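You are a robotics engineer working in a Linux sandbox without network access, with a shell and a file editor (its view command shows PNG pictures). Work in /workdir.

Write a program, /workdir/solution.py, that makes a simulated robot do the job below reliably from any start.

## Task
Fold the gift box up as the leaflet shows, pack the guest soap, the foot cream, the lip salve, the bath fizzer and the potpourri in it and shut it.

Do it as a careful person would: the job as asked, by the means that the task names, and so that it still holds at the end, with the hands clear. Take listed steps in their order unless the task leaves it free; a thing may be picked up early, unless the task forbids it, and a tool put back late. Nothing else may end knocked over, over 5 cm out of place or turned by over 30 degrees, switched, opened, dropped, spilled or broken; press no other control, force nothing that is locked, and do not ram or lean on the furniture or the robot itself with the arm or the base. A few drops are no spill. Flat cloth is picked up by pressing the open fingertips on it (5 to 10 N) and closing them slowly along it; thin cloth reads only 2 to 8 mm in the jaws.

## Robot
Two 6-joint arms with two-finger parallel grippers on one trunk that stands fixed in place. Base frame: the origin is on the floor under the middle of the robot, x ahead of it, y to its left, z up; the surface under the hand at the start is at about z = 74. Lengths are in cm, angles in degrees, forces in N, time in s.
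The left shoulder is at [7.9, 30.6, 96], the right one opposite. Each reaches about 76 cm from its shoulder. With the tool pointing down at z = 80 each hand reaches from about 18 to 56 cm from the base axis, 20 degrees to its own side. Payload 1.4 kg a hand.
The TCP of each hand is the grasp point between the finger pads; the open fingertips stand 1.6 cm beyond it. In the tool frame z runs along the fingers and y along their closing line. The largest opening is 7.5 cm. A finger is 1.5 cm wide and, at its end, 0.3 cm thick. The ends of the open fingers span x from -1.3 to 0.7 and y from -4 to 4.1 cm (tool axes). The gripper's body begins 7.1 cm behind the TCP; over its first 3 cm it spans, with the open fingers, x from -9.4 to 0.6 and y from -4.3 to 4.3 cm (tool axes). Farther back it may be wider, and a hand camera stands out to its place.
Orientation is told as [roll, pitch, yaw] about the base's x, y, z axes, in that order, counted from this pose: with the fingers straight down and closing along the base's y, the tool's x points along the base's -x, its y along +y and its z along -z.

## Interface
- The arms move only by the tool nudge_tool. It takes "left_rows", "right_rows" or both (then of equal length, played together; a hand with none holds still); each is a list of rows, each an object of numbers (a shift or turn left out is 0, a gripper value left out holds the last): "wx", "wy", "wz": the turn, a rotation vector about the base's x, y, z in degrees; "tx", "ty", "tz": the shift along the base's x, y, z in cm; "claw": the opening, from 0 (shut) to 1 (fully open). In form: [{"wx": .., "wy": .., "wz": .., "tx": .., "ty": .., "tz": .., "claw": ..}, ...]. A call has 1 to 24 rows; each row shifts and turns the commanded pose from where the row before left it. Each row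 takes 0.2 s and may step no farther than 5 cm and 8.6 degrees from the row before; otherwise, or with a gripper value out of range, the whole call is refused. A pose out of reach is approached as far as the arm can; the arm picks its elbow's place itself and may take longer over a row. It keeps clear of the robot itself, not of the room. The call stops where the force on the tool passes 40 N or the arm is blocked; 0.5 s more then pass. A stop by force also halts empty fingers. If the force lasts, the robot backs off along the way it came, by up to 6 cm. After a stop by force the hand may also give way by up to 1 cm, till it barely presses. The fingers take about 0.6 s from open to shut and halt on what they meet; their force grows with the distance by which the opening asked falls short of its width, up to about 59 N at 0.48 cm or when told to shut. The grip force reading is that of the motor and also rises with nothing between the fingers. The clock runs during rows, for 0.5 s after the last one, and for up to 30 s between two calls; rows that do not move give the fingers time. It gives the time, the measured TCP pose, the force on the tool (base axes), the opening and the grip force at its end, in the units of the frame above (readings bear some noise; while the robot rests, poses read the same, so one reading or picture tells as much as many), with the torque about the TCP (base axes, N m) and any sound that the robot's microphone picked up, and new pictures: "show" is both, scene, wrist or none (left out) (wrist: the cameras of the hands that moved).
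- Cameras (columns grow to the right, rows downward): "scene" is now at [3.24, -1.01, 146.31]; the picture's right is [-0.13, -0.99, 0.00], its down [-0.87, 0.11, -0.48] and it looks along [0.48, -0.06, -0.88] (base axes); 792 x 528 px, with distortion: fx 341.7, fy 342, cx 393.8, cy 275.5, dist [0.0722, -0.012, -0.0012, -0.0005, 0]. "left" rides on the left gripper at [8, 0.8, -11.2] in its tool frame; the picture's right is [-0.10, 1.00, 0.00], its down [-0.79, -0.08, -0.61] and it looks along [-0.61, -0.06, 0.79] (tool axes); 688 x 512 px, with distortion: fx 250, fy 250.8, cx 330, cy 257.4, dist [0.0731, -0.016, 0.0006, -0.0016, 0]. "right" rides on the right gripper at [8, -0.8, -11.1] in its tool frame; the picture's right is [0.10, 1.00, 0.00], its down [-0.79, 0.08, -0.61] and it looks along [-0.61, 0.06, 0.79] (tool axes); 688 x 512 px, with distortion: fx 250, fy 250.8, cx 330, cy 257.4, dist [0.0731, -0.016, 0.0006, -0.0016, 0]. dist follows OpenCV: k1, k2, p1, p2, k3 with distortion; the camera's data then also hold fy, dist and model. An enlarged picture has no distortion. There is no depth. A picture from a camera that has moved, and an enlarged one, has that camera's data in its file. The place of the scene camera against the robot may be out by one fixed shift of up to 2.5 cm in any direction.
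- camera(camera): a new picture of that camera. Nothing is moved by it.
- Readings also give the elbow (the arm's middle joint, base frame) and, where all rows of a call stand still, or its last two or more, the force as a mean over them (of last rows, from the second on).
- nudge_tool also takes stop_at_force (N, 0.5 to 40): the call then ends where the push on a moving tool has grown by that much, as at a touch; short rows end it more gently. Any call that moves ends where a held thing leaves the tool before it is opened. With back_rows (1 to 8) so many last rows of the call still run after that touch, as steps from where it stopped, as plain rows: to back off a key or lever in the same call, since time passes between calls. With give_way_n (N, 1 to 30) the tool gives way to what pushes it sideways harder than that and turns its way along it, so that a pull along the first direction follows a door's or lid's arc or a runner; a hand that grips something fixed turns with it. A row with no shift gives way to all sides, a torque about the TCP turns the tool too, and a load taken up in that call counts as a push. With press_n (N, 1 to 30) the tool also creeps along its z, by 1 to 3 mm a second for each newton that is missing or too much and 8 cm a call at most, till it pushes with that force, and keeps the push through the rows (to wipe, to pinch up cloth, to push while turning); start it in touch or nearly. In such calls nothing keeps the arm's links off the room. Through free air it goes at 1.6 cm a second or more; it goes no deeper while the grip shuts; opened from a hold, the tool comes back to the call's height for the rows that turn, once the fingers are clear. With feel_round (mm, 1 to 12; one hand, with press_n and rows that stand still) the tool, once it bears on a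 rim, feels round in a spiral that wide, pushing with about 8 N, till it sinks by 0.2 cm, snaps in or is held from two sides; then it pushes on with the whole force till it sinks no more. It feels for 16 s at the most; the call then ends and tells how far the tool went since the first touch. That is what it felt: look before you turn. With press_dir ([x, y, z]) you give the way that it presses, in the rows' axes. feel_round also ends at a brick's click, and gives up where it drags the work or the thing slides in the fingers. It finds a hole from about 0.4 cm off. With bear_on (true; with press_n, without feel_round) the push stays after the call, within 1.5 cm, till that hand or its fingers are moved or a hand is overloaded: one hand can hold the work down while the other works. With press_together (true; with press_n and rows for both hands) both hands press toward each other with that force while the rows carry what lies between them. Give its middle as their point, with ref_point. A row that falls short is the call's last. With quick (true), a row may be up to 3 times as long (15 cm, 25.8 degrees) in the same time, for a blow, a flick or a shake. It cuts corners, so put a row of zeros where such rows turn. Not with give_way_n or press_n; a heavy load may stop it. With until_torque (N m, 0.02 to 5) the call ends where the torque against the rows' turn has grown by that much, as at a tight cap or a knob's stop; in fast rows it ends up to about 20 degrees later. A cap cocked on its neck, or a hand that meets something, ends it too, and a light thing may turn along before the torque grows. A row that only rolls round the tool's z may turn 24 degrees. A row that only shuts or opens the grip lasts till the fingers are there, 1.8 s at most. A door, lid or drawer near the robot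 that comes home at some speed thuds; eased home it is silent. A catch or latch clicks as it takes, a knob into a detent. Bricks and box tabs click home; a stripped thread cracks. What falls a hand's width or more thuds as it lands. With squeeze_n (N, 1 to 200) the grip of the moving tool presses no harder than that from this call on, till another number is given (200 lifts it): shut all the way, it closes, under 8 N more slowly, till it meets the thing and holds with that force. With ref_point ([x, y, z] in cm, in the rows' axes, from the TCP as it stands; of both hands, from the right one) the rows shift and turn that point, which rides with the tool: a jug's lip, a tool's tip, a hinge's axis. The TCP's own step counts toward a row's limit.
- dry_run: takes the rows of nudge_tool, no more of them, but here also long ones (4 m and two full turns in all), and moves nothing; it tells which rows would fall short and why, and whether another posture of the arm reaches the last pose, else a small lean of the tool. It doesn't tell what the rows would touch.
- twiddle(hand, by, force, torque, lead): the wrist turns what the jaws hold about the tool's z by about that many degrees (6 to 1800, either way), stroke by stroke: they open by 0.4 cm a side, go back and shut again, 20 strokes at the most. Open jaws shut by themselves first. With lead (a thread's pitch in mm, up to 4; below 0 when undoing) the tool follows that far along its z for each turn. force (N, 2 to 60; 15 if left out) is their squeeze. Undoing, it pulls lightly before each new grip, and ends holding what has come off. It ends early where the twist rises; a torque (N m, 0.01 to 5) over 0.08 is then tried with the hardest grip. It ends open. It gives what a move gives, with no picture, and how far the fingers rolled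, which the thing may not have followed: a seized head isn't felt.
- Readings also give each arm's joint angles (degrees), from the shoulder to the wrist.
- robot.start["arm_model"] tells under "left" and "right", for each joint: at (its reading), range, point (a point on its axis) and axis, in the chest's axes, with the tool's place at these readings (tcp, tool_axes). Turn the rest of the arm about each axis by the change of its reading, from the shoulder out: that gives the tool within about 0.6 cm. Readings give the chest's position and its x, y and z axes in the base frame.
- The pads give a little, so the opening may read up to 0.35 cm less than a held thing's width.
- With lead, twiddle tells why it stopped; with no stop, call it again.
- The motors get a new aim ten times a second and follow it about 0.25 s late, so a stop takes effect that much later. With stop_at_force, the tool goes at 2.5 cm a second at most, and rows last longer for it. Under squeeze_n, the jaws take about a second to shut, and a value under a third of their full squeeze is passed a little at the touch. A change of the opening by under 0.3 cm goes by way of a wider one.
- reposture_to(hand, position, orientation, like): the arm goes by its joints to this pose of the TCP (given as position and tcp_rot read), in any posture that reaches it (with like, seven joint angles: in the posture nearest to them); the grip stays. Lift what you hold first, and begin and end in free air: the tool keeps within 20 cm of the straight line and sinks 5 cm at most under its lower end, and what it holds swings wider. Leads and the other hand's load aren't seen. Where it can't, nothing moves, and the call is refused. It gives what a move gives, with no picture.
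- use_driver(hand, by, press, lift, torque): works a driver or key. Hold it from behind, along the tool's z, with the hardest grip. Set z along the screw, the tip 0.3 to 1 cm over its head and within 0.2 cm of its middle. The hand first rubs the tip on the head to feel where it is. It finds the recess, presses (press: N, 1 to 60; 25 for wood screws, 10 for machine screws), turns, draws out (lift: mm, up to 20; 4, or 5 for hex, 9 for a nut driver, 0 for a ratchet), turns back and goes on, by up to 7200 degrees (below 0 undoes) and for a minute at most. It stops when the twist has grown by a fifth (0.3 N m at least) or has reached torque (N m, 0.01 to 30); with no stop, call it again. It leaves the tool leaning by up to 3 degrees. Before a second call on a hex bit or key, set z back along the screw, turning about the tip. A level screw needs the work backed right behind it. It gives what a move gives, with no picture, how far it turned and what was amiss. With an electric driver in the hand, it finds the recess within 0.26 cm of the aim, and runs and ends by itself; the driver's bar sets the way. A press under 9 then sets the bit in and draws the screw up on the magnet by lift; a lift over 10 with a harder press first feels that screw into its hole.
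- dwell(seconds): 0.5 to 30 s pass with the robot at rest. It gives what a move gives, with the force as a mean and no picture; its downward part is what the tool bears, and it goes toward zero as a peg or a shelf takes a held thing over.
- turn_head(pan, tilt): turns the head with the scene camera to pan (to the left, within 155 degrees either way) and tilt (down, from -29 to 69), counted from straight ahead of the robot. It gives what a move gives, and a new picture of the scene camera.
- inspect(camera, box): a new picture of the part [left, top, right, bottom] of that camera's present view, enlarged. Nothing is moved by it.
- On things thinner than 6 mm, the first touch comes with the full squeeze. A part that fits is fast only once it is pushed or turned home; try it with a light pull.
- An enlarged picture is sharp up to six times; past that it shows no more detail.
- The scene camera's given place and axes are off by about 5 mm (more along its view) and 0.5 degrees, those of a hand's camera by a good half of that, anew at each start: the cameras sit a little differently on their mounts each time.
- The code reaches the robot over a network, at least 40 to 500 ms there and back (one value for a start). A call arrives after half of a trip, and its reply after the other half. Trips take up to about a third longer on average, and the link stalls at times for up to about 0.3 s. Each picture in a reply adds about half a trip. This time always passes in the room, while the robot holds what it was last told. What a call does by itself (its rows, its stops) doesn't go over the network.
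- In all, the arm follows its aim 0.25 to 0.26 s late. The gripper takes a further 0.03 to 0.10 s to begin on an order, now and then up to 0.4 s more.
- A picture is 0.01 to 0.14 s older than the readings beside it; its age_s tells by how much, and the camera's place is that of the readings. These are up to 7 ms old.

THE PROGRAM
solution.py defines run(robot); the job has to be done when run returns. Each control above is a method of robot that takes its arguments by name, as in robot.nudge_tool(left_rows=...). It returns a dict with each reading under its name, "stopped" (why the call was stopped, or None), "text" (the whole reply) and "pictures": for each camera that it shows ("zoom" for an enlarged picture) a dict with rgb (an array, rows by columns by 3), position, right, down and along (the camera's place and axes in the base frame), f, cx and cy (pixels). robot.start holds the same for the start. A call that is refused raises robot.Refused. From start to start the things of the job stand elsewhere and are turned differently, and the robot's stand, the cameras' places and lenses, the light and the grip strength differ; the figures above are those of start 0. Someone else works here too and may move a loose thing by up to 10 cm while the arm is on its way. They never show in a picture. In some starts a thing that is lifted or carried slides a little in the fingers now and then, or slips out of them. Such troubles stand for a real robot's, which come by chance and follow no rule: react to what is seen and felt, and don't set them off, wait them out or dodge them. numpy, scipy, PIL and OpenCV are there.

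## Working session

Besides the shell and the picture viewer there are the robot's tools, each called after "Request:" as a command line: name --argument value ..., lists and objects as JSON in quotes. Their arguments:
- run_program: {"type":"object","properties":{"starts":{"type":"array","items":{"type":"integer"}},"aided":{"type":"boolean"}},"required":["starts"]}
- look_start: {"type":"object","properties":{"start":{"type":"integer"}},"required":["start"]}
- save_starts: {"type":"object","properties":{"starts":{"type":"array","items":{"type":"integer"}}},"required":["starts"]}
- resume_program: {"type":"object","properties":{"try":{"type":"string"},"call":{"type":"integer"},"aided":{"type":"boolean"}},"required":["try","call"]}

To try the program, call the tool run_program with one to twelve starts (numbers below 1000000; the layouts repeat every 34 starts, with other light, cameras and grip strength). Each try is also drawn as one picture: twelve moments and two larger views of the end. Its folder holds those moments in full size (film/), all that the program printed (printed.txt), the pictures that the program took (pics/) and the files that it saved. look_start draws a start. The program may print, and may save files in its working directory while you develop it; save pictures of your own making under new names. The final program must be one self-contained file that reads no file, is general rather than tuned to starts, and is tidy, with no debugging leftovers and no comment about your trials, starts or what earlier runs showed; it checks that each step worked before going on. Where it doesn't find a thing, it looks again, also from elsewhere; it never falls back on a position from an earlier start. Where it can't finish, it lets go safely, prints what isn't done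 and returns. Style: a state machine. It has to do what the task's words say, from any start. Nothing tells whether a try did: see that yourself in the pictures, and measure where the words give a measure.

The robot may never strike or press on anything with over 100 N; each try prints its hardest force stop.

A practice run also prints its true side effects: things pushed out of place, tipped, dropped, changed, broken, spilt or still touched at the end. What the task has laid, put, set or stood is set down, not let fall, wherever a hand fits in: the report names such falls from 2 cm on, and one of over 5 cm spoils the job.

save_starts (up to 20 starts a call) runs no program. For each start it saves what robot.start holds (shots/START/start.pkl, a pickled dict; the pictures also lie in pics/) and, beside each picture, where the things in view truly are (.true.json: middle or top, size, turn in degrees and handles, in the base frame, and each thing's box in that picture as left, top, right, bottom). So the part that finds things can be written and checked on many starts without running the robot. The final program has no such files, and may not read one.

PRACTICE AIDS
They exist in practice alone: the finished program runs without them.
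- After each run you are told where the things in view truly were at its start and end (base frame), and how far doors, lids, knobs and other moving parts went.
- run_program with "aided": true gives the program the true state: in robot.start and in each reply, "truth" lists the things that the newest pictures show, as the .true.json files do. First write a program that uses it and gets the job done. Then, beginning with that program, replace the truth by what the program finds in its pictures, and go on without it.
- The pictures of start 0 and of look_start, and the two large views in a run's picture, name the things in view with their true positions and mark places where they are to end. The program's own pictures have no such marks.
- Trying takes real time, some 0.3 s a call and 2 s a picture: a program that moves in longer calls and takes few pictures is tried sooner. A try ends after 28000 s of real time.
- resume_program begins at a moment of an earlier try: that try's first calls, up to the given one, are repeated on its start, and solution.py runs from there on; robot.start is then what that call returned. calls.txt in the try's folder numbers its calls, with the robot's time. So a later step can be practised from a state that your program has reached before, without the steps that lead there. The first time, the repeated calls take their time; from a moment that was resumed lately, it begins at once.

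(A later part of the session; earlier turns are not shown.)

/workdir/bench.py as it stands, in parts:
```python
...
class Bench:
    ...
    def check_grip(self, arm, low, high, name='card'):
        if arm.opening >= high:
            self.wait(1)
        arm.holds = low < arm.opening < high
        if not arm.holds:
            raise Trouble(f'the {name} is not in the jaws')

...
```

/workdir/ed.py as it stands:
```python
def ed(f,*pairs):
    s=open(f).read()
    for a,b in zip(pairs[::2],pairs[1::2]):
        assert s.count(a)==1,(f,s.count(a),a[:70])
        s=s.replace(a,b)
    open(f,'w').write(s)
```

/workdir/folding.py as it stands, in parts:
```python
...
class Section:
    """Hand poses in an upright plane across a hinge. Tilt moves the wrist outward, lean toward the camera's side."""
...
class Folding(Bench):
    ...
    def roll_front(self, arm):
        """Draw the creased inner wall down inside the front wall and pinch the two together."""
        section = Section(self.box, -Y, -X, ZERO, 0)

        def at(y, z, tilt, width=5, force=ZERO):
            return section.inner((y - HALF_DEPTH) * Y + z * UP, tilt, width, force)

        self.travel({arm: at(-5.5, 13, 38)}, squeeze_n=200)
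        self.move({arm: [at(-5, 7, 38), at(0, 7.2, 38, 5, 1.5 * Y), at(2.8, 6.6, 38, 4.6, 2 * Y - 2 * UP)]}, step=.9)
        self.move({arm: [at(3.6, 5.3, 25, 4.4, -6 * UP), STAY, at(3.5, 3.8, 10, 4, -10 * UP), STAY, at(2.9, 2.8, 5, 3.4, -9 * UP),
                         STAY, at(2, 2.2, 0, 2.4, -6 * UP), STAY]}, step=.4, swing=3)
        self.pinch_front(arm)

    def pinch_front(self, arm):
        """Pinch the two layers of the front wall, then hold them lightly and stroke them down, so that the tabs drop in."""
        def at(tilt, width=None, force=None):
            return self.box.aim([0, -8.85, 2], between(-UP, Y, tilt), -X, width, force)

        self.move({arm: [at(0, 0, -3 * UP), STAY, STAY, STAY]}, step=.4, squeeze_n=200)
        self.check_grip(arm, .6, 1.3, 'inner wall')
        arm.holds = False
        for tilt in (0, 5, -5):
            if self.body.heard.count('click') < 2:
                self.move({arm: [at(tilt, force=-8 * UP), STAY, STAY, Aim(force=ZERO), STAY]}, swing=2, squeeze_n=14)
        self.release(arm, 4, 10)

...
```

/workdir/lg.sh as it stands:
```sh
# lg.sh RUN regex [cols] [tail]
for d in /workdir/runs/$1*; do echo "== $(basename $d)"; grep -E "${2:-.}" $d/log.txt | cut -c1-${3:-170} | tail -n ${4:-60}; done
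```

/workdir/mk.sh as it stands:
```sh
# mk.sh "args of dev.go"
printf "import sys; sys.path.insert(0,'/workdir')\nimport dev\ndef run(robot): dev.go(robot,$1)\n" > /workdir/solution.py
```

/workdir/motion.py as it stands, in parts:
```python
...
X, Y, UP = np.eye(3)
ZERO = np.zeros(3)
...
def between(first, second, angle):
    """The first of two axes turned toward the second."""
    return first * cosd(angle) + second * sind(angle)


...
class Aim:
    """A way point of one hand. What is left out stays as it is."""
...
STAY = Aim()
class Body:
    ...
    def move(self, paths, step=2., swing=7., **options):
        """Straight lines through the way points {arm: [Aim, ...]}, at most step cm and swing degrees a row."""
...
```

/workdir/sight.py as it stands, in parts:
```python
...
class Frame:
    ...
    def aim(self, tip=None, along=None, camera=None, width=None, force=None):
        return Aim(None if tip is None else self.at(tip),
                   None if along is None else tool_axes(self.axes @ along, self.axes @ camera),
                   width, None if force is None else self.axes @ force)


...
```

```bash
cd /workdir && for d in runs/064_* runs/065_* runs/080_* runs/081_*; do echo -n "$(basename $d | sed s/start//):$(grep -m1 -B1 -E 'pinch_front:16[0-9]' $d/log.txt | grep -oE ' w[0-9.]+| top=[0-9]+| in=[0-9]+' | tr -d '\n' | sed 's/ top=/ /g; s/ in=/\//g' | cut -d' ' -f3-) | "; done; echo; ls runs/081_start56/*.pkl | xargs -n1 basename | tr '\n' ' '
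```

```text
064_14:97/60 w0.89 70/110 | 064_18:98/60 w0.86 72/108 | 064_34:86/76 w0.88 72/108 | 064_37:97/59 w0.85 70/110 | 064_41:84/76 w0.85 72/108 | 064_42:97/62 w0.84 71/109 | 064_44:94/67 w0.87 69/111 | 064_45:97/59 w0.86 70/110 | 064_51:97/58 w0.83 72/108 | 064_53:97/61 w0.85 73/107 | 065_18:97/63 w0.86 73/107 | 065_46:96/56 w0.86 72/109 | 065_47:97/62 w0.84 72/108 | 065_49:97/63 w0.84 73/107 | 065_69:98/60 w0.86 70/110 | 065_70:97/63 w0.85 72/108 | 065_72:w2.38 94/65 w0.88 70/110 | 065_73:97/62 w0.83 72/108 | 065_74:97/61 w0.84 69/111 | 065_77:97/59 w0.88 70/110 | 080_29:82/83 w0.87 72/108 | 080_54:98/59 w0.85 72/109 | 080_55:98/61 w0.83 72/108 | 080_56:w2.40/61 w0.85 72/108 | 080_57:96/63 w0.84 70/110 | 080_58:w2.41 90/70 w0.86 72/108 | 080_59: | 080_60:97/61 w0.86 70/110 | 080_61:97/62 w0.84 74/106 | 080_62:w2.40 89/71 w0.86 72/109 | 080_63:97/61 w0.86 74/107 | 080_71:97/62 w0.84 69/111 | 081_29:w2.40/63 w0.84 74/106 | 081_54:97/61 w0.85 72/108 | 081_56:97/58 w1.45 75/95 | 081_59:97/62 w0.84 69/111 | 081_88:97/60 w0.84 71/109 | 081_89:97/61 w0.85 70/110 | 081_90:97/60 w0.86 70/110 | 081_91:97/63 w0.84 72/108 | 081_92:w2.65 89 w0.84 72/109 | 081_93:97/62 w0.86 71/109 | 081_94:97/63 w0.85 72/108 | 081_97:w2.39 w0.84 72/108 | 
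state_000_survey0.pkl state_004_calibrate0.pkl state_044_clear0.pkl state_063_clear1.pkl state_081_clear2.pkl state_090_clear3.pkl state_109_clear4.pkl state_109_drag0.pkl state_119_drag1.pkl state_121_near_side0.pkl state_139_far_side0.pkl state_162_square_sides0.pkl state_172_square_sides1.pkl state_182_square_sides2.pkl state_184_ears0.pkl state_209_ears1.pkl state_234_ears2.pkl state_236_front0.pkl state_252_front1.pkl state_270_front2.pkl state_288_front3.pkl state_302_front4.pkl state_304_lock0.pkl state_310_hand_over0.pkl state_330_hand_over1.pkl state_351_hand_over2.pkl state_351_lid0.pkl state_373_lid1.pkl state_377_wings0.pkl state_390_wings1.pkl state_402_wings2.pkl state_406_flap0.pkl state_416_flap1.pkl state_421_pack0.pkl state_442_pack1.pkl state_464_pack2.pkl state_486_pack3.pkl state_509_pack4.pkl state_532_pack5.pkl state_539_shut0.pkl state_562_shut1.pkl 
```

```bash
cd /workdir && python3 - <<'E'
from ed import ed
ed('folding.py','''        self.check_grip(arm, .6, 1.3, 'inner wall')
''','''        for tilt in (0, -6, 6):
            if arm.opening > 1:
                self.move({arm: [at(tilt, force=5 * UP), STAY, STAY, STAY, at(0, force=ZERO), STAY]}, swing=2)
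        self.check_grip(arm, .6, 1.3, 'inner wall')
''','''        """Pinch the two layers of the front wall, then hold them lightly and stroke them down, so that the tabs drop in."""''','''        """Pinch the layers of the front wall, with a lift if they stick, and stroke them down so that the tabs drop in."""''')
E
sh mk.sh "limit=200,troubles=1,stop='hand_over',resume=('081','front1')"
```

```text
(no output)
```

Request:
resume_program --try "081_start56" --call 252 --aided true

```text
start 56: the program ran to its end; ended at 626 s after 22 calls; force stops 0; side effects: none; picture: runs/082_start56/film.png
truly, at the start (base frame, cm): gift box middle [38.9, -10.4, 74.1], turned 18.0 degrees; guest soap middle [63.4, -33.8, 75.0], turned 46.0 degrees; gift box inside top [38.9, -10.3, 74.3], turned 18.0 degrees; foot cream middle [52.6, -37.8, 75.0], turned -88.0 degrees; lip salve middle [57.3, -6.3, 74.8], turned -76.0 degrees; bath fizzer middle [57.8, 35.4, 75.0], turned -8.0 degrees; potpourri middle [42.7, 45.7, 75.0], turned 49.0 degrees; gift box left front ear middle [31.8, -25.0, 74.1], turned to -0.0 degrees (shut 90.0, open 0.0); gift box front wall middle [42.5, -21.6, 74.1], turned to -0.0 degrees (shut 90.0, open 0.0); gift box left side middle [28.2, -13.9, 74.1], turned to 0.0 degrees (shut 90.0, open 0.0); gift box wall top middle [43.4, -24.3, 74.1], turned to -0.0 degrees (shut 90.0, open 0.0); gift box inner wall middle [44.2, -27.1, 74.1], turned to -0.0 degrees (shut 90.0, open 0.0); gift box right front ear middle [53.2, -18.2, 74.1], turned to -0.0 degrees (shut 90.0, open 0.0); gift box right side middle [49.6, -7.0, 74.1], turned to 0.0 degrees (shut 90.0, open 0.0); gift box left back ear middle [24.7, -2.7, 74.1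], turned to 0.0 degrees (shut 90.0, open 0.0); gift box back wall middle [35.3, 0.7, 74.1], turned to -0.0 degrees (shut 90.0, open 0.0)
truly, at the end (base frame, cm): gift box middle [35.6, 1.5, 74.1], turned 0.0 degrees; guest soap middle [63.4, -33.8, 75.0], turned 46.0 degrees; gift box inside top [35.6, 1.7, 74.3], turned 0.0 degrees; lip salve middle [43.7, -35.4, 74.8], turned -121.0 degrees; bath fizzer middle [58.0, 48.6, 75.0], turned 23.0 degrees; potpourri middle [43.4, 48.8, 75.0], turned 30.0 degrees; gift box wall top middle [35.5, -7.3, 79.3], turned to 84.8 degrees (shut 90.0, open 0.0); gift box inner wall middle [35.5, -6.9, 76.8], turned to 94.4 degrees (shut 90.0, open 0.0); gift box front wall middle [35.5, -7.6, 76.7], turned to 89.5 degrees (shut 90.0, open 0.0); gift box left front ear middle [29.8, -7.3, 76.8], turned to 89.6 degrees (shut 90.0, open 0.0); gift box right front ear middle [41.3, -7.3, 76.8], turned to 89.6 degrees (shut 90.0, open 0.0); gift box left side middle [26.9, 1.6, 76.7], turned to 88.9 degrees (shut 90.0, open 0.0); gift box right side middle [44.3, 1.5, 76.7], turned to 88.9 degrees (shut 90.0, open 0.0); gift box left back ear middle [29.8, 10.4, 76.8], turned to 90.1 degrees (shut 90.0, open 0.0); gift box right back ear middle [41.4, 10.2, 76.8], turned to 92.0 degrees (shut 90.0, open 0.0); gift box back wall middle [35.6, 13.3, 74.2], turned to 0.0 degrees (shut 90.0, open 0.0)
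truly, parts that move: gift box left front ear turns from 90 (shut) to 0 (open) degrees: -0 at the start, -27.9 to 154.7 on the way, 89.6 at the end; gift box front wall turns from 90 (shut) to 0 (open) degrees: -0 at the start, -0.2 to 90.6 on the way, 89.5 at the end; gift box left side turns from 90 (shut) to 0 (open) degrees: 0 at the start, 0 to 146.7 on the way, 88.9 at the end; gift box wall top turns from 90 (shut) to 0 (open) degrees: -0 at the start, -0 to 97.1 on the way, 84.8 at the end; gift box inner wall turns from 90 (shut) to 0 (open) degrees: -0 at the start, -0 to 110.7 on the way, 94.4 at the end; gift box right front ear turns from 90 (shut) to 0 (open) degrees: -0 at the start, -15.9 to 157.8 on the way, 89.6 at the end; gift box right side turns from 90 (shut) to 0 (open) degrees: 0 at the start, 0 to 141.9 on the way, 88.9 at the end; gift box left back ear turns from 90 (shut) to 0 (open) degrees: 0 at the start, -27.9 to 154.3 on the way, 90.1 at the end
```

```bash
cd /workdir && sh lg.sh 082 . 170 30
```

```text
== 082_start56
=== front call 252 t 0
[253] park:65 l[21.9 45. 25.] e[-0.1 0. -0.] F[-1 0 -3] w0.00 r[21.8 -45. 25.1] e[-0.2 -0. 0.1] F[5 -3 3] w4.00 box[35.6 1.8 0.] Nbe=90 top=52 in=4
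[254] LOOK [35.9 1.2 -0.3] err [0.3 -0.6 -0.3] share 0.95
MEAS fw:42/50? top:55/52 in:17/4
[255] press:77 l[-1.5 1.6 8.3] e[0. 0. 0.1] F[-1 1 2] w0.00 Ns=88 Fs=85 Nfe=89 Ffe=91 Fbe=92 fw=50
[257] press:79 l[-1.7 1.6 0.6] e[-0.2 -0. 0.4] F[-3 5 20] w0.00 box[35.6 1.6 0.]
[258] roll_front:153 r[-0. -16.8 11.5] e[-0. -0.2 0.] F[0 -1 3] w5.00
[259] roll_front:154 r[-0.1 -8.2 5.2] e[-0.1 -0. 0.] F[-3 -2 2] w4.60 Ffe=93 fw=86 top=68 in=6
[260] roll_front:155 r[-0.1 -8.2 2.] e[-0.1 0.2 -0.2] F[0 0 3] w2.45 Ns=90 Ffe=90 fw=89 top=97 in=58
[261] pinch_front:164 r[-0.1 -8.9 2.1] e[-0.1 -0. 0.1] F[-3 0 4] w0.85 Ns=88 top=69 in=111
[262] pinch_front:172 r[-0. -8.9 2.1] e[-0. -0. 0.1] F[2 1 1] w0.90
[263] pinch_front:172 r[0.1 -8.9 2.1] e[0.1 -0.1 0.1] F[0 3 -1] w1.00
[264] pinch_front:172 r[-0.2 -8.9 2.] e[-0.2 -0.1 0.] F[-2 -2 -2] w0.95 fw=90 top=78 in=102
[265] release:126 r[-0.1 -8.1 12.] e[-0.1 -0.2 -0.] F[-2 -4 -2] w3.95 box[35.6 1.5 0.] Fs=89
=== front call 266 t 609
[268] LOOK [35.9 0.9 -0.2] err [0.3 -0.6 -0.2] share 0.93
MEAS fw:90/90? top:80/78? in:100/101?
=== lock call 268 t 613
[270] LOOK [35.9 0.9 -0.2] err [0.3 -0.6 -0.2] share 0.93
MEAS fw:90/90? top:80/78? in:100/101?
[271] seat_front:177 r[-0.1 -8.6 10.1] e[-0.1 0.1 0.1] F[-2 -3 0] w7.45
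[272] seat_front:178 r[-0.2 -8.6 6.2] e[-0.2 0.1 0.1] F[0 0 2] w7.45
[273] seat_front:179 r[-0.4 -8.5 5.] e[-0.4 0.2 -0.2] F[-1 0 22] w7.45 top=84 in=95 !!['click, click']
=== END hand_over call 274 t 626 Ns=89 Fs=89 Nfe=90 Ffe=90 Nbe=90 Fbe=92 fw=90 top=85 in=94 bw=0 lid=-0 Nw=1 Fw=1 flap=0
```

```bash
cd /workdir && cp folding.py /tmp/folding.keep && sed -i 's/\[at(0, 0, -3 \* UP), STAY, STAY, STAY\]/[at(0, 0, -11 * UP), STAY, STAY, STAY]/' folding.py && sh mk.sh "limit=200,troubles=1,stop='lock',resume=('081','front1')"
```

```text
(no output)
```

Request:
resume_program --try "081_start56" --call 252 --aided true

```text
start 56: the program ran to its end; ended at 613 s after 16 calls; force stops 0; side effects: none; picture: runs/083_start56/film.png
truly, at the start (base frame, cm): gift box middle [38.9, -10.4, 74.1], turned 18.0 degrees; guest soap middle [63.4, -33.8, 75.0], turned 46.0 degrees; gift box inside top [38.9, -10.3, 74.3], turned 18.0 degrees; foot cream middle [52.6, -37.8, 75.0], turned -88.0 degrees; lip salve middle [57.3, -6.3, 74.8], turned -76.0 degrees; bath fizzer middle [57.8, 35.4, 75.0], turned -8.0 degrees; potpourri middle [42.7, 45.7, 75.0], turned 49.0 degrees; gift box left front ear middle [31.8, -25.0, 74.1], turned to -0.0 degrees (shut 90.0, open 0.0); gift box front wall middle [42.5, -21.6, 74.1], turned to -0.0 degrees (shut 90.0, open 0.0); gift box left side middle [28.2, -13.9, 74.1], turned to 0.0 degrees (shut 90.0, open 0.0); gift box wall top middle [43.4, -24.3, 74.1], turned to -0.0 degrees (shut 90.0, open 0.0); gift box inner wall middle [44.2, -27.1, 74.1], turned to -0.0 degrees (shut 90.0, open 0.0); gift box right front ear middle [53.2, -18.2, 74.1], turned to -0.0 degrees (shut 90.0, open 0.0);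 gift box right side middle [49.6, -7.0, 74.1], turned to 0.0 degrees (shut 90.0, open 0.0); gift box left back ear middle [24.7, -2.7, 74.1], turned to 0.0 degrees (shut 90.0, open 0.0); gift box back wall middle [35.3, 0.7, 74.1], turned to -0.0 degrees (shut 90.0, open 0.0)
truly, at the end (base frame, cm): gift box middle [35.6, 1.5, 74.1], turned 0.0 degrees; guest soap middle [63.4, -33.8, 75.0], turned 46.0 degrees; gift box inside top [35.6, 1.7, 74.3], turned 0.0 degrees; foot cream middle [52.6, -37.8, 75.0], turned -88.0 degrees; lip salve middle [43.7, -35.4, 74.8], turned -121.0 degrees; bath fizzer middle [58.0, 48.6, 75.0], turned 23.0 degrees; potpourri middle [43.4, 48.8, 75.0], turned 30.0 degrees; gift box lid flap middle [35.7, 35.2, 74.2], turned to 0.2 degrees (shut 90.0, open 0.0); gift box left lid wing middle [25.5, 24.8, 74.2], turned to 1.1 degrees (shut 90.0, open 0.0); gift box lid middle [35.6, 24.4, 74.2], turned to -0.1 degrees (shut 90.0, open 0.0); gift box right lid wing middle [45.8, 24.8, 74.2], turned to 1.0 degrees (shut 90.0, open 0.0); gift box left back ear middle [29.8, 10.3, 76.8], turned to 90.1 degrees (shut 90.0, open 0.0); gift box back wall middle [35.6, 13.2, 74.2], turned to 0.0 degrees (shut 90.0, open 0.0)
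truly, parts that move: gift box left front ear turns from 90 (shut) to 0 (open) degrees: -0 at the start, -0 to 90 on the way, 89.6 at the end; gift box front wall turns from 90 (shut) to 0 (open) degrees: -0 at the start, -0 to 90.5 on the way, 89.5 at the end; gift box left side turns from 90 (shut) to 0 (open) degrees: 0 at the start, 0 to 90.1 on the way, 88.8 at the end; gift box wall top turns from 90 (shut) to 0 (open) degrees: -0 at the start, -0 to 97.3 on the way, 79 at the end; gift box inner wall turns from 90 (shut) to 0 (open) degrees: -0 at the start, -0 to 107.6 on the way, 100.1 at the end; gift box right front ear turns from 90 (shut) to 0 (open) degrees: -0 at the start, -0 to 92.6 on the way, 89.6 at the end; gift box right side turns from 90 (shut) to 0 (open) degrees: 0 at the start, 0 to 88.8 on the way, 88.8 at the end; gift box left back ear turns from 90 (shut) to 0 (open) degrees: 0 at the start, 0 to 90.2 on the way, 90.1 at the end
```

```bash
cd /workdir && cp /tmp/folding.keep folding.py; sh lg.sh 083 'roll|pinch|PRINT|check' 170 30
```

```text
== 083_start56
[258] roll_front:153 r[-0. -16.8 11.5] e[-0. -0.2 0.] F[0 -1 3] w5.00
[259] roll_front:154 r[-0.1 -8.2 5.2] e[-0.1 -0. 0.] F[-3 -2 2] w4.60 Ffe=93 fw=86 top=68 in=6
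[260] roll_front:155 r[-0.2 -8.3 2.] e[-0.2 0.1 -0.2] F[-3 -2 3] w2.25 Ns=90 Ffe=90 fw=89 top=97 in=61
[261] pinch_front:164 r[-0. -9. 1.8] e[-0. -0.2 -0.2] F[1 3 11] w0.85 Ns=88 top=73 in=108
[262] pinch_front:172 r[-0.1 -9. 2.] e[-0.1 -0.2 0.] F[-2 -2 1] w0.90
[263] pinch_front:172 r[0. -8.9 2.1] e[0. -0.1 0.1] F[6 7 -1] w1.00
[264] pinch_front:172 r[-0.2 -8.9 2.] e[-0.2 -0.1 -0.] F[-2 -3 0] w0.97 box[35.6 1.5 0.] fw=90 top=79 in=101 !!['click, click']
```

```bash
cd /workdir && sed -i 's/\[at(0, 0, -3 \* UP), STAY, STAY, STAY\]}, step=.4, squeeze_n=200/[at(0, 0, -3 * UP), STAY, STAY, STAY]}, step=.4, squeeze_n=20/' folding.py && diff folding.py /tmp/folding.keep | head -3
```

```text
164c164
<         self.move({arm: [at(0, 0, -3 * UP), STAY, STAY, STAY]}, step=.4, squeeze_n=20)
---
```

Request:
resume_program --try "081_start56" --call 252 --aided true

```text
start 56: the program ran to its end; ended at 670 s after 38 calls; force stops 0; side effects: none; picture: runs/084_start56/film.png
truly, at the start (base frame, cm): gift box middle [38.9, -10.4, 74.1], turned 18.0 degrees; guest soap middle [63.4, -33.8, 75.0], turned 46.0 degrees; gift box inside top [38.9, -10.3, 74.3], turned 18.0 degrees; foot cream middle [52.6, -37.8, 75.0], turned -88.0 degrees; lip salve middle [57.3, -6.3, 74.8], turned -76.0 degrees; bath fizzer middle [57.8, 35.4, 75.0], turned -8.0 degrees; potpourri middle [42.7, 45.7, 75.0], turned 49.0 degrees; gift box left front ear middle [31.8, -25.0, 74.1], turned to -0.0 degrees (shut 90.0, open 0.0); gift box front wall middle [42.5, -21.6, 74.1], turned to -0.0 degrees (shut 90.0, open 0.0); gift box left side middle [28.2, -13.9, 74.1], turned to 0.0 degrees (shut 90.0, open 0.0); gift box wall top middle [43.4, -24.3, 74.1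], turned to -0.0 degrees (shut 90.0, open 0.0); gift box inner wall middle [44.2, -27.1, 74.1], turned to -0.0 degrees (shut 90.0, open 0.0); gift box right front ear middle [53.2, -18.2, 74.1], turned to -0.0 degrees (shut 90.0, open 0.0); gift box right side middle [49.6, -7.0, 74.1], turned to 0.0 degrees (shut 90.0, open 0.0); gift box left back ear middle [24.7, -2.7, 74.1], turned to 0.0 degrees (shut 90.0, open 0.0); gift box back wall middle [35.3, 0.7, 74.1], turned to -0.0 degrees (shut 90.0, open 0.0)
truly, at the end (base frame, cm): gift box middle [35.5, 1.5, 74.2], turned 0.0 degrees; guest soap middle [63.4, -33.8, 75.0], turned 46.0 degrees; gift box inside top [35.5, 1.6, 74.3], turned 0.0 degrees; foot cream middle [52.6, -37.8, 75.0], turned -88.0 degrees; lip salve middle [43.7, -35.4, 74.8], turned -121.0 degrees; bath fizzer middle [58.0, 48.6, 75.0], turned 23.0 degrees; potpourri middle [43.4, 48.8, 75.0], turned 30.0 degrees; gift box lid flap middle [35.6, 35.1, 74.2], turned to 0.2 degrees (shut 90.0, open 0.0); gift box left lid wing middle [25.4, 24.7, 74.2], turned to 1.1 degrees (shut 90.0, open 0.0); gift box lid middle [35.6, 24.4, 74.1], turned to 0.0 degrees (shut 90.0, open 0.0); gift box right lid wing middle [45.8, 24.7, 74.2], turned to 1.0 degrees (shut 90.0, open 0.0); gift box wall top middle [35.5, -10.9, 78.5], turned to 26.7 degrees (shut 90.0, open 0.0); gift box left back ear middle [29.6, 10.3, 76.8], turned to 90.1 degrees (shut 90.0, open 0.0); gift box inner wall middle [35.5, -8.9, 80.2], turned to 67.5 degrees (shut 90.0, open 0.0); gift box back wall middle [35.6, 13.2, 74.2], turned to -0.0 degrees (shut 90.0, open 0.0)
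truly, parts that move: gift box left front ear turns from 90 (shut) to 0 (open) degrees: -0 at the start, -0 to 90.7 on the way, 88.5 at the end; gift box front wall turns from 90 (shut) to 0 (open) degrees: -0 at the start, -0 to 90.5 on the way, 51.5 at the end; gift box left side turns from 90 (shut) to 0 (open) degrees: 0 at the start, 0 to 90.1 on the way, 87.6 at the end; gift box wall top turns from 90 (shut) to 0 (open) degrees: -0 at the start, -3.9 to 97.4 on the way, 26.7 at the end; gift box inner wall turns from 90 (shut) to 0 (open) degrees: -0 at the start, -0 to 122 on the way, 67.5 at the end; gift box right front ear turns from 90 (shut) to 0 (open) degrees: -0 at the start, -0 to 104 on the way, 88.2 at the end; gift box right side turns from 90 (shut) to 0 (open) degrees: 0 at the start, 0 to 85.5 on the way, 84.8 at the end; gift box left back ear turns from 90 (shut) to 0 (open) degrees: 0 at the start, 0 to 90.2 on the way, 90.1 at the end
front: the inner wall is not in the jaws
```

```bash
cd /workdir && cp /tmp/folding.keep folding.py; sh lg.sh 084 'roll|pinch|PRINT|check' 170 30
```

```text
== 084_start56
[258] roll_front:153 r[0. -16.8 11.5] e[0. -0.1 0.] F[2 -1 2] w5.00
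[259] roll_front:154 r[-0.1 -8.1 5.3] e[-0.1 0.1 0.1] F[-4 -3 2] w4.60 Ffe=93 fw=87 top=67 in=6
[260] roll_front:155 r[-0.1 -8.2 1.9] e[-0.1 0.2 -0.3] F[-4 -3 5] w2.42 Ns=90 Ffe=90 fw=89 top=97 in=58
[261] pinch_front:164 r[0. -8.6 1.9] e[0. 0.3 -0.1] F[3 4 5] w2.08 top=95 in=65
[262] pinch_front:167 r[0.1 -8.5 2.1] e[0.1 0.3 0.1] F[1 1 2] w2.00 box[35.6 1.5 0.] top=92 in=70
[263] pinch_front:167 r[0.1 -8.7 2.3] e[0.1 0.2 0.3] F[5 4 0] w1.60 Ns=88 top=80 in=88
[264] pinch_front:167 r[-0.1 -8.7 2.3] e[-0.1 0.1 0.3] F[-4 -4 1] w1.20 top=71 in=102
[265] pinch_front:172 r[-0.1 -8.7 2.3] e[-0.1 0.1 0.3] F[-2 -3 2] w1.20
[266] pinch_front:172 r[0.1 -8.9 2.3] e[0.1 -0. 0.3] F[2 3 0] w1.15 in=105
[267] pinch_front:172 r[-0.1 -8.9 2.2] e[-0.1 -0.1 0.2] F[-1 -3 0] w1.12 fw=90 top=69 in=108
[275] roll_front:153 r[0. -17. 11.5] e[0. -0.3 0.] F[1 -1 1] w5.03
[276] roll_front:154 r[0. -8.6 4.9] e[0. -0.4 -0.3] F[-4 -3 1] w4.65 box[35.6 1.3 0.] Ffe=93 fw=67 top=52 in=59
[277] roll_front:155 r[-0.2 -7.6 4.] e[-0.2 0.8 1.8] r[6 2 -1] F[-4 -9 13] w3.67 Ffe=104 fw=85 top=-4 in=122
[278] pinch_front:164 r[-0. -7.7 4.1] e[-0. 1.2 2.1] r[5 2 0] F[4 0 14] w3.62 top=2 in=117
[279] pinch_front:167 r[-0. -7.6 4.1] e[-0. 1.2 2.1] r[5 1 0] F[4 2 12] w3.52 top=5 in=115
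[280] pinch_front:167 r[0.1 -7.9 4.2] e[0.1 0.9 2.2] r[3 0 0] F[4 2 10] w3.00 fw=88 top=9 in=112
[281] pinch_front:167 r[-0. -7.9 4.4] e[-0. 0.9 2.4] r[4 1 0] F[-4 -5 12] w2.48
[282] check_grip:118 fw=90
PRINT front: the inner wall is not in the jaws
```

```bash
cd /workdir && python3 - <<'E'
from ed import ed
ed('folding.py','''        """Draw the creased inner wall down inside the front wall and pinch the two together."""
        section = Section(self.box, -Y, -X, ZERO, 0)
''','''        """Draw the creased inner wall down and pinch it. If it is bent over already, the front wall needs a prop."""
        section, prop = Section(self.box, -Y, -X, ZERO, 0), 5 * Y * (self.angles['inner'] > 35)
''','''at(2.8, 6.6, 38, 4.6, 2 * Y - 2 * UP)]}, step=.9)
        self.move({arm: [at(3.6, 5.3, 25, 4.4, -6 * UP), STAY, at(3.5, 3.8, 10, 4, -10 * UP), STAY, at(2.9, 2.8, 5, 3.4, -9 * UP),
                         STAY, at(2, 2.2, 0, 2.4, -6 * UP), STAY]}, step=.4, swing=3)
''','''at(2.8, 6.6, 38, 4.6, prop + 2 * Y - 2 * UP)]}, step=.9)
        self.move({arm: [at(3.6, 5.3, 25, 4.4, prop - 6 * UP), STAY, at(3.5, 3.8, 10, 4, prop - 10 * UP), STAY,
                         at(2.9, 2.8, 5, 3.4, -9 * UP), STAY, at(2, 2.2, 0, 2.4, -6 * UP), STAY]}, step=.4, swing=3)
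''')
E
cp folding.py /tmp/folding.keep; sed -i "s/\[at(0, 0, -3 \* UP), STAY, STAY, STAY\]}, step=.4, squeeze_n=200/[at(0, 0, -3 * UP), STAY, STAY, STAY]}, step=.4, squeeze_n=20 if self.angles['inner']<35 else 200/" folding.py && diff folding.py /tmp/folding.keep | head -3
```

```text
164c164
<         self.move({arm: [at(0, 0, -3 * UP), STAY, STAY, STAY]}, step=.4, squeeze_n=20 if self.angles['inner']<35 else 200)
---
```

Request:
resume_program --try "081_start56" --call 252 --aided true

```text
start 56: the program ran to its end; ended at 844 s after 101 calls; force stops 0; side effects: none; picture: runs/085_start56/film.png
truly, at the start (base frame, cm): gift box middle [38.9, -10.4, 74.1], turned 18.0 degrees; guest soap middle [63.4, -33.8, 75.0], turned 46.0 degrees; gift box inside top [38.9, -10.3, 74.3], turned 18.0 degrees; foot cream middle [52.6, -37.8, 75.0], turned -88.0 degrees; lip salve middle [57.3, -6.3, 74.8], turned -76.0 degrees; bath fizzer middle [57.8, 35.4, 75.0], turned -8.0 degrees; potpourri middle [42.7, 45.7, 75.0], turned 49.0 degrees; gift box left front ear middle [31.8, -25.0, 74.1], turned to -0.0 degrees (shut 90.0, open 0.0); gift box front wall middle [42.5, -21.6, 74.1], turned to -0.0 degrees (shut 90.0, open 0.0); gift box left side middle [28.2, -13.9, 74.1], turned to 0.0 degrees (shut 90.0, open 0.0); gift box wall top middle [43.4, -24.3, 74.1], turned to -0.0 degrees (shut 90.0, open 0.0); gift box inner wall middle [44.2, -27.1, 74.1], turned to -0.0 degrees (shut 90.0, open 0.0); gift box right front ear middle [53.2, -18.2, 74.1], turned to -0.0 degrees (shut 90.0, open 0.0); gift box right side middle [49.6, -7.0, 74.1], turned to 0.0 degrees (shut 90.0, open 0.0); gift box left back ear middle [24.7, -2.7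, 74.1], turned to 0.0 degrees (shut 90.0, open 0.0); gift box back wall middle [35.3, 0.7, 74.1], turned to -0.0 degrees (shut 90.0, open 0.0)
truly, at the end (base frame, cm): gift box middle [35.7, 0.0, 74.1], turned 0.0 degrees; guest soap middle [63.4, -33.8, 75.0], turned 46.0 degrees; gift box inside top [35.7, 0.1, 74.3], turned 0.0 degrees; foot cream middle [52.6, -37.8, 75.0], turned -88.0 degrees; lip salve middle [43.7, -35.4, 74.8], turned -121.0 degrees; bath fizzer middle [58.0, 48.6, 75.0], turned 23.0 degrees; potpourri middle [43.4, 48.8, 75.0], turned 30.0 degrees; gift box inner wall middle [35.7, -9.6, 79.3], turned to 67.8 degrees (shut 90.0, open 0.0); gift box wall top middle [35.7, -12.2, 78.6], turned to 49.0 degrees (shut 90.0, open 0.0); gift box front wall middle [35.7, -10.7, 76.2], turned to 53.2 degrees (shut 90.0, open 0.0); gift box left front ear middle [29.9, -9.0, 76.8], turned to 87.7 degrees (shut 90.0, open 0.0); gift box right front ear middle [41.6, -9.0, 76.9], turned to 86.7 degrees (shut 90.0, open 0.0); gift box left back ear middle [29.8, 8.8, 76.8], turned to 90.0 degrees (shut 90.0, open 0.0); gift box left side middle [26.9, 0.0, 76.7], turned to 87.7 degrees (shut 90.0, open 0.0); gift box right back ear middle [41.6, 8.7, 76.9], turned to 91.8 degrees (shut 90.0, open 0.0); gift box right side middle [44.5, 0.0, 76.7], turned to 86.9 degrees (shut 90.0, open 0.0)
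truly, parts that move: gift box left front ear turns from 90 (shut) to 0 (open) degrees: -0 at the start, -0 to 100.6 on the way, 87.7 at the end; gift box front wall turns from 90 (shut) to 0 (open) degrees: -0 at the start, -0 to 90.8 on the way, 53.2 at the end; gift box left side turns from 90 (shut) to 0 (open) degrees: 0 at the start, 0 to 90.1 on the way, 87.7 at the end; gift box wall top turns from 90 (shut) to 0 (open) degrees: -0 at the start, -0 to 97.2 on the way, 49 at the end; gift box inner wall turns from 90 (shut) to 0 (open) degrees: -0 at the start, -0 to 130.8 on the way, 67.8 at the end; gift box right front ear turns from 90 (shut) to 0 (open) degrees: -0 at the start, -0 to 96.9 on the way, 86.7 at the end; gift box right side turns from 90 (shut) to 0 (open) degrees: 0 at the start, 0 to 88.4 on the way, 86.9 at the end; gift box left back ear turns from 90 (shut) to 0 (open) degrees: 0 at the start, 0 to 90.2 on the way, 90 at the end
```

```bash
cd /workdir && sh lg.sh 085 'roll|pinch|PRINT|check|MEAS' 170 40
```

```text
== 085_start56
MEAS fw:48/53? top:55/53 in:62/63
[289] roll_front:153 r[-0.1 -16.9 11.5] e[-0.1 -0.3 0.1] F[0 0 2] w5.05
[290] roll_front:154 r[0.1 -7.2 6.8] e[0.1 1. 1.7] r[3 0 0] F[-2 -7 8] w4.55 Nfe=97 Ffe=95 fw=91 top=51 in=62
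[291] roll_front:155 r[0.1 -8.6 4.8] e[0.1 -0.2 2.6] F[-3 -4 19] w2.40 Nfe=90 Ffe=89 fw=82 in=67
[292] pinch_front:164 r[0.1 -8.7 4.9] e[0.1 0.2 2.9] F[2 1 20] w0.65 fw=90 top=48 in=123
[293] pinch_front:172 r[0.2 -8.7 5.] e[0.2 0.1 3.] F[-1 -1 17] w0.70 in=120
[294] pinch_front:172 r[0.1 -8.6 5.1] e[0.1 0.2 3.1] F[2 0 15] w0.70 top=44
[295] pinch_front:172 r[0.1 -8.6 5.] e[0.1 0.3 3.] F[-2 -4 15] w0.70 top=55
MEAS fw:48/53? top:55/50 in:53/65
[303] roll_front:153 r[-0. -16.9 11.5] e[-0. -0.3 0.1] F[4 -2 2] w5.00
[304] roll_front:154 r[-0.1 -7.2 6.8] e[-0.1 1. 1.6] r[4 1 0] F[-4 -7 10] w4.62 Nfe=101 Ffe=97 fw=91 top=47 in=61
[305] roll_front:155 r[-0.2 -9. 4.7] e[-0.2 -0.6 2.5] F[-1 -5 19] w2.48 Nfe=89 Ffe=89 fw=77 top=48 in=75
[306] pinch_front:164 r[-0. -8.8 4.9] e[-0. 0.1 2.9] F[3 0 21] w0.62 fw=90 top=32 in=131
[307] pinch_front:172 r[-0.1 -8.7 5.] e[-0.1 0.1 3.] F[-2 -2 17] w0.68 top=33 in=129
[308] pinch_front:172 r[-0.1 -8.7 5.] e[-0.1 0.2 3.] F[1 0 16] w0.65
[309] pinch_front:172 r[-0.1 -8.7 4.9] e[-0.1 0.2 2.9] F[-4 -5 14] w0.70 top=48 in=123
MEAS fw:54/53? top:55/48 in:62/70
[317] roll_front:153 r[0.1 -16.8 11.6] e[0.1 -0.2 0.1] F[0 -1 2] w5.00
[318] roll_front:154 r[-0.3 -7.2 6.9] e[-0.3 1. 1.7] r[4 1 0] F[-5 -8 9] w4.60 Nfe=98 Ffe=96 fw=91 in=68
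[319] roll_front:155 r[-0.2 -8.6 4.8] e[-0.2 -0.2 2.6] F[-2 -4 19] w2.48 Nfe=90 Ffe=88 fw=81 in=73
[320] pinch_front:164 r[-0.1 -8.7 5.] e[-0.1 0.2 3.] F[1 1 20] w0.62 fw=90 top=54 in=121
[321] pinch_front:172 r[-0.2 -8.7 5.] e[-0.2 0.2 3.] F[-1 -1 17] w0.65 in=118
[322] pinch_front:172 r[-0.1 -8.7 5.1] e[-0.1 0.2 3.1] F[-1 -2 16] w0.65 top=50
[323] pinch_front:172 r[-0.2 -8.6 5.] e[-0.2 0.2 3.] F[-3 -3 15] w0.68 top=60
MEAS fw:48/53 top:55/49 in:53/67
[331] roll_front:153 r[-0. -16.8 11.5] e[-0. -0.1 0.1] F[0 -1 3] w4.97
[332] roll_front:154 r[-0. -7.3 5.6] e[-0. 0.9 0.4] F[-4 -4 1] w4.60 Fs=85 Nfe=90 Ffe=93 fw=90 top=47 in=65
[333] roll_front:155 r[-0.3 -8.3 1.4] e[-0.3 0.1 -0.8] F[-3 -3 3] w2.38 Fs=87 Ffe=90 fw=89 top=64 in=98
[334] pinch_front:164 r[-0.1 -8.9 1.4] e[-0.1 -0.1 -0.6] F[2 2 1] w0.85 fw=90 top=71 in=109
[335] pinch_front:172 r[-0.1 -9. 1.5] e[-0.1 -0.1 -0.5] F[2 3 0] w0.85
[336] pinch_front:172 r[-0.2 -9. 1.5] e[-0.2 -0.1 -0.5] F[3 5 -3] w0.95 box[35.7 0.2 0.] top=69 in=111
[337] pinch_front:172 r[-0.4 -9. 1.5] e[-0.4 -0.2 -0.5] F[-3 -4 -4] w0.95 top=72 in=108
MEAS fw:54/53 top:55/49 in:62/68
[345] roll_front:153 r[-0.1 -16.7 11.4] e[-0.1 -0.1 -0.] F[2 -1 2] w5.05
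[346] roll_front:154 r[-0.2 -7.3 5.6] e[-0.2 0.9 0.4] F[-4 -4 2] w4.58 Fs=85 Nfe=90 Ffe=93 fw=90 top=47 in=65
[347] roll_front:155 r[-0.3 -8.1 1.4] e[-0.3 0.2 -0.8] F[-3 -2 2] w2.42 Fs=87 Ffe=89 fw=89 top=62 in=98
[348] pinch_front:164 r[-0.1 -8.9 1.4] e[-0.1 -0.1 -0.6] F[1 4 1] w0.85 top=69 in=111
[349] pinch_front:172 r[-0.1 -8.8 1.5] e[-0.1 0. -0.5] F[3 4 -2] w0.90
[350] pinch_front:172 r[-0.1 -8.8 1.5] e[-0.1 0. -0.5] F[4 5 -4] w0.97
[351] pinch_front:172 r[-0.3 -8.9 1.5] e[-0.3 -0. -0.5] F[-3 -4 -3] w0.95 fw=90 top=71 in=109
```

```bash
cd /workdir && cp /tmp/folding.keep folding.py && python3 - <<'E'
from ed import ed
ed('folding.py','''        section, prop = Section(self.box, -Y, -X, ZERO, 0), 5 * Y * (self.angles['inner'] > 35)
''','''        section = Section(self.box, -Y, -X, ZERO, 0)
        prop, spread = (4 * Y, 7.2) if self.angles['inner'] > 35 else (ZERO, 5)
''','def at(y, z, tilt, width=5, force=ZERO)','def at(y, z, tilt, width=spread, force=ZERO)','at(0, 7.2, 38, 5, 1.5 * Y)','at(0, 7.2, 38, spread, 1.5 * Y)',
'at(tilt, force=-8 * UP)','at(tilt, force=-16 * UP)')
E
cp folding.py /tmp/folding.keep; sed -i "s/\[at(0, 0, -3 \* UP), STAY, STAY, STAY\]}, step=.4, squeeze_n=200/[at(0, 0, -3 * UP), STAY, STAY, STAY]}, step=.4, squeeze_n=20 if self.angles['inner']<35 else 200/; s/force=-16 \* UP/force=(-16 if self.angles['inner']>35 else 0)*UP/" folding.py;  sh mk.sh "limit=110,troubles=2,stop='lock',resume=('081','front1')"
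```

```text
(no output)
```

Request:
resume_program --try "081_start56" --call 252 --aided true

```text
start 56: the program ran to its end; ended at 659 s after 33 calls; force stops 0; side effects: none; picture: runs/086_start56/film.png
truly, at the start (base frame, cm): gift box middle [38.9, -10.4, 74.1], turned 18.0 degrees; guest soap middle [63.4, -33.8, 75.0], turned 46.0 degrees; gift box inside top [38.9, -10.3, 74.3], turned 18.0 degrees; foot cream middle [52.6, -37.8, 75.0], turned -88.0 degrees; lip salve middle [57.3, -6.3, 74.8], turned -76.0 degrees; bath fizzer middle [57.8, 35.4, 75.0], turned -8.0 degrees; potpourri middle [42.7, 45.7, 75.0], turned 49.0 degrees; gift box left front ear middle [31.8, -25.0, 74.1], turned to -0.0 degrees (shut 90.0, open 0.0); gift box front wall middle [42.5, -21.6, 74.1], turned to -0.0 degrees (shut 90.0, open 0.0); gift box left side middle [28.2, -13.9, 74.1], turned to 0.0 degrees (shut 90.0, open 0.0); gift box wall top middle [43.4, -24.3, 74.1], turned to -0.0 degrees (shut 90.0, open 0.0); gift box inner wall middle [44.2, -27.1, 74.1], turned to -0.0 degrees (shut 90.0, open 0.0); gift box right front ear middle [53.2, -18.2, 74.1], turned to -0.0 degrees (shut 90.0, open 0.0); gift box right side middle [49.6, -7.0, 74.1], turned to 0.0 degrees (shut 90.0, open 0.0); gift box left back ear middle [24.7, -2.7, 74.1], turned to 0.0 degrees (shut 90.0, open 0.0); gift box back wall middle [35.3, 0.7, 74.1], turned to -0.0 degrees (shut 90.0, open 0.0)
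truly, at the end (base frame, cm): gift box middle [35.6, 1.2, 74.1], turned 0.0 degrees; guest soap middle [63.4, -33.8, 75.0], turned 46.0 degrees; gift box inside top [35.6, 1.4, 74.3], turned 0.0 degrees; foot cream middle [52.6, -37.8, 75.0], turned -88.0 degrees; lip salve middle [43.7, -35.4, 74.8], turned -121.0 degrees; bath fizzer middle [58.0, 48.6, 75.0], turned 23.0 degrees; potpourri middle [43.4, 48.8, 75.0], turned 30.0 degrees; gift box lid flap middle [35.7, 34.9, 74.2], turned to 0.2 degrees (shut 90.0, open 0.0); gift box left lid wing middle [25.4, 24.5, 74.2], turned to 1.1 degrees (shut 90.0, open 0.0); gift box lid middle [35.6, 24.1, 74.1], turned to -0.0 degrees (shut 90.0, open 0.0); gift box right lid wing middle [45.8, 24.4, 74.2], turned to 1.0 degrees (shut 90.0, open 0.0); gift box left back ear middle [29.8, 10.0, 76.8], turned to 90.0 degrees (shut 90.0, open 0.0); gift box back wall middle [35.6, 12.9, 74.1], turned to 0.0 degrees (shut 90.0, open 0.0); gift box left front ear middle [29.8, -7.6, 76.8], turned to 89.6 degrees (shut 90.0, open 0.0)
truly, parts that move: gift box left front ear turns from 90 (shut) to 0 (open) degrees: -0 at the start, -0 to 90.6 on the way, 89.6 at the end; gift box front wall turns from 90 (shut) to 0 (open) degrees: -0 at the start, -0 to 90.5 on the way, 89.6 at the end; gift box left side turns from 90 (shut) to 0 (open) degrees: 0 at the start, 0 to 90.1 on the way, 88.7 at the end; gift box wall top turns from 90 (shut) to 0 (open) degrees: -0 at the start, -0 to 97.5 on the way, 77.6 at the end; gift box inner wall turns from 90 (shut) to 0 (open) degrees: -0 at the start, -0 to 109.5 on the way, 101.4 at the end; gift box right front ear turns from 90 (shut) to 0 (open) degrees: -0 at the start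, -0 to 92.6 on the way, 89.6 at the end; gift box right side turns from 90 (shut) to 0 (open) degrees: 0 at the start, 0 to 88.7 on the way, 88.6 at the end; gift box left back ear turns from 90 (shut) to 0 (open) degrees: 0 at the start, 0 to 90.2 on the way, 90 at the end
```

```bash
cd /workdir && sh lg.sh 086 'roll|pinch|PRINT|check|MEAS' 170 40
```

```text
== 086_start56
MEAS fw:42/50? top:55/52 in:17/4
[258] roll_front:154 r[-0. -16.8 11.4] e[-0. -0.1 -0.] F[0 -1 2] w5.00
[259] roll_front:155 r[-0.1 -8.1 5.3] e[-0.1 0.1 0.1] F[-3 -3 2] w4.60 Ffe=93 fw=87 top=67 in=6
[260] roll_front:156 r[-0.1 -8.2 1.9] e[-0.1 0.2 -0.3] F[-2 -3 4] w2.40 box[35.6 1.5 0.] Ns=90 Ffe=90 fw=89 top=98 in=59
[261] pinch_front:165 r[0.1 -8.5 1.9] e[0.1 0.3 -0.1] F[4 4 3] w2.12 top=96 in=64
[262] pinch_front:168 r[0.1 -8.6 2.] e[0.1 0.3 -0.] F[1 1 0] w2.05 top=92 in=69
[263] pinch_front:168 r[0.1 -8.7 2.2] e[0.1 0.1 0.2] F[0 0 1] w1.65 Ns=88 top=80 in=87
[264] pinch_front:168 r[-0.2 -8.8 2.2] e[-0.2 0.1 0.2] F[-3 -4 0] w1.23 top=72 in=102
[265] pinch_front:173 r[-0.1 -8.7 2.3] e[-0.1 0.1 0.3] F[-3 -4 1] w1.20
[266] pinch_front:173 r[0.1 -8.9 2.3] e[0.1 -0. 0.3] F[3 3 0] w1.10 top=70 in=107
[267] pinch_front:173 r[-0.1 -8.9 2.3] e[-0.1 -0.1 0.3] F[-3 -5 1] w1.05 fw=90 in=110
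MEAS fw:42/52? top:55/54 in:62/61
[275] roll_front:154 r[-0.1 -17.7 10.7] e[-0.1 -0.2 -0.1] F[-3 0 1] w7.22
[276] roll_front:155 r[0.2 -7.5 5.7] e[0.2 0.7 0.5] F[-4 -6 2] w4.65 Ffe=93 fw=87 top=51 in=58
[277] roll_front:156 r[-0.2 -8.2 1.4] e[-0.2 0.2 -0.8] F[-3 -2 2] w2.45 box[35.6 1.3 0.] Ffe=90 top=73 in=89
[278] pinch_front:165 r[0. -8.9 1.4] e[0. -0.1 -0.6] F[2 2 1] w0.85 fw=90 top=71 in=109
[279] pinch_front:173 r[0. -9. 1.5] e[0. -0.1 -0.5] F[-2 0 -4] w0.90
[280] pinch_front:173 r[0. -8.9 1.5] e[0. -0.1 -0.5] F[-1 3 -4] w0.97 box[35.6 1.2 0.]
[281] pinch_front:173 r[-0.2 -9. 1.4] e[-0.2 -0.1 -0.6] F[-4 -5 -3] w0.95 top=78 in=103
MEAS fw:90/90? top:80/78? in:100/101?
```

```bash
cd /workdir && cp /tmp/folding.keep folding.py && python3 - <<'E'
from ed import ed
ed('folding.py','''        def at(tilt, width=None, force=None):
            return self.box.aim([0, -8.85, 2], between(-UP, Y, tilt), -X, width, force)
''','''        def at(z, tilt, force):
            return self.box.aim([0, -8.85, z], between(-UP, Y, tilt), -X, 0, force * UP)
''','at(0, 0, -3 * UP), STAY','at(2, 0, -3), STAY','[at(tilt, force=5 * UP), STAY, STAY, STAY, at(0, force=ZERO), STAY]','[at(2, tilt, 5), STAY, STAY, STAY, at(2, 0, 0), STAY]',
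'[at(tilt, force=-16 * UP), STAY, STAY, Aim(force=ZERO), STAY]','[at(1, tilt, -12), STAY, STAY, at(1, tilt, 0), STAY]')
E
cp folding.py /tmp/folding.keep; sed -i "s/\[at(2, 0, -3), STAY, STAY, STAY\]}, step=.4, squeeze_n=200/[at(2, 0, -3), STAY, STAY, STAY]}, step=.4, squeeze_n=20 if self.angles['inner']<35 else 200/; s/if self.body.heard.count('click') < 2:/if self.body.heard.count('click') < 2 and self.angles['inner']>35:/" folding.py;  sh mk.sh "limit=110,troubles=2,stop='lock',resume=('081','front1')"
```

```text
(no output)
```

Request:
resume_program --try "081_start56" --call 252 --aided true

```text
start 56: the program ran to its end; ended at 652 s after 30 calls; force stops 0; side effects: none; picture: runs/087_start56/film.png
truly, at the start (base frame, cm): gift box middle [38.9, -10.4, 74.1], turned 18.0 degrees; guest soap middle [63.4, -33.8, 75.0], turned 46.0 degrees; gift box inside top [38.9, -10.3, 74.3], turned 18.0 degrees; foot cream middle [52.6, -37.8, 75.0], turned -88.0 degrees; lip salve middle [57.3, -6.3, 74.8], turned -76.0 degrees; bath fizzer middle [57.8, 35.4, 75.0], turned -8.0 degrees; potpourri middle [42.7, 45.7, 75.0], turned 49.0 degrees; gift box left front ear middle [31.8, -25.0, 74.1], turned to -0.0 degrees (shut 90.0, open 0.0); gift box front wall middle [42.5, -21.6, 74.1], turned to -0.0 degrees (shut 90.0, open 0.0); gift box left side middle [28.2, -13.9, 74.1], turned to 0.0 degrees (shut 90.0, open 0.0); gift box wall top middle [43.4, -24.3, 74.1], turned to -0.0 degrees (shut 90.0, open 0.0); gift box inner wall middle [44.2, -27.1, 74.1], turned to -0.0 degrees (shut 90.0, open 0.0); gift box right front ear middle [53.2, -18.2, 74.1], turned to -0.0 degrees (shut 90.0, open 0.0); gift box right side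 middle [49.6, -7.0, 74.1], turned to 0.0 degrees (shut 90.0, open 0.0); gift box left back ear middle [24.7, -2.7, 74.1], turned to 0.0 degrees (shut 90.0, open 0.0); gift box back wall middle [35.3, 0.7, 74.1], turned to -0.0 degrees (shut 90.0, open 0.0)
truly, at the end (base frame, cm): gift box middle [35.6, 1.2, 74.1], turned 0.0 degrees; guest soap middle [63.4, -33.8, 75.0], turned 46.0 degrees; gift box inside top [35.6, 1.4, 74.3], turned 0.0 degrees; foot cream middle [52.6, -37.8, 75.0], turned -88.0 degrees; lip salve middle [43.7, -35.4, 74.8], turned -121.0 degrees; bath fizzer middle [58.0, 48.6, 75.0], turned 23.0 degrees; potpourri middle [43.4, 48.8, 75.0], turned 30.0 degrees; gift box lid flap middle [35.7, 34.9, 74.2], turned to 0.2 degrees (shut 90.0, open 0.0); gift box left lid wing middle [25.4, 24.5, 74.2], turned to 1.1 degrees (shut 90.0, open 0.0); gift box lid middle [35.6, 24.2, 74.2], turned to -0.0 degrees (shut 90.0, open 0.0); gift box right lid wing middle [45.8, 24.5, 74.2], turned to 1.0 degrees (shut 90.0, open 0.0); gift box left back ear middle [29.8, 10.1, 76.8], turned to 90.1 degrees (shut 90.0, open 0.0); gift box back wall middle [35.6, 13.0, 74.2], turned to 0.0 degrees (shut 90.0, open 0.0); gift box left front ear middle [29.8, -7.6, 76.8], turned to 89.6 degrees (shut 90.0, open 0.0)
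truly, parts that move: gift box left front ear turns from 90 (shut) to 0 (open) degrees: -0 at the start, -0 to 90 on the way, 89.6 at the end; gift box front wall turns from 90 (shut) to 0 (open) degrees: -0 at the start, -0 to 90.5 on the way, 89.5 at the end; gift box left side turns from 90 (shut) to 0 (open) degrees: 0 at the start, 0 to 90.1 on the way, 88.8 at the end; gift box wall top turns from 90 (shut) to 0 (open) degrees: -0 at the start, -0 to 97.4 on the way, 79 at the end; gift box inner wall turns from 90 (shut) to 0 (open) degrees: -0 at the start, -0 to 110 on the way, 100 at the end; gift box right front ear turns from 90 (shut) to 0 (open) degrees: -0 at the start, -0 to 92.6 on the way, 89.6 at the end; gift box right side turns from 90 (shut) to 0 (open) degrees: 0 at the start, 0 to 88.8 on the way, 88.8 at the end; gift box left back ear turns from 90 (shut) to 0 (open) degrees: 0 at the start, 0 to 90.2 on the way, 90.1 at the end
```

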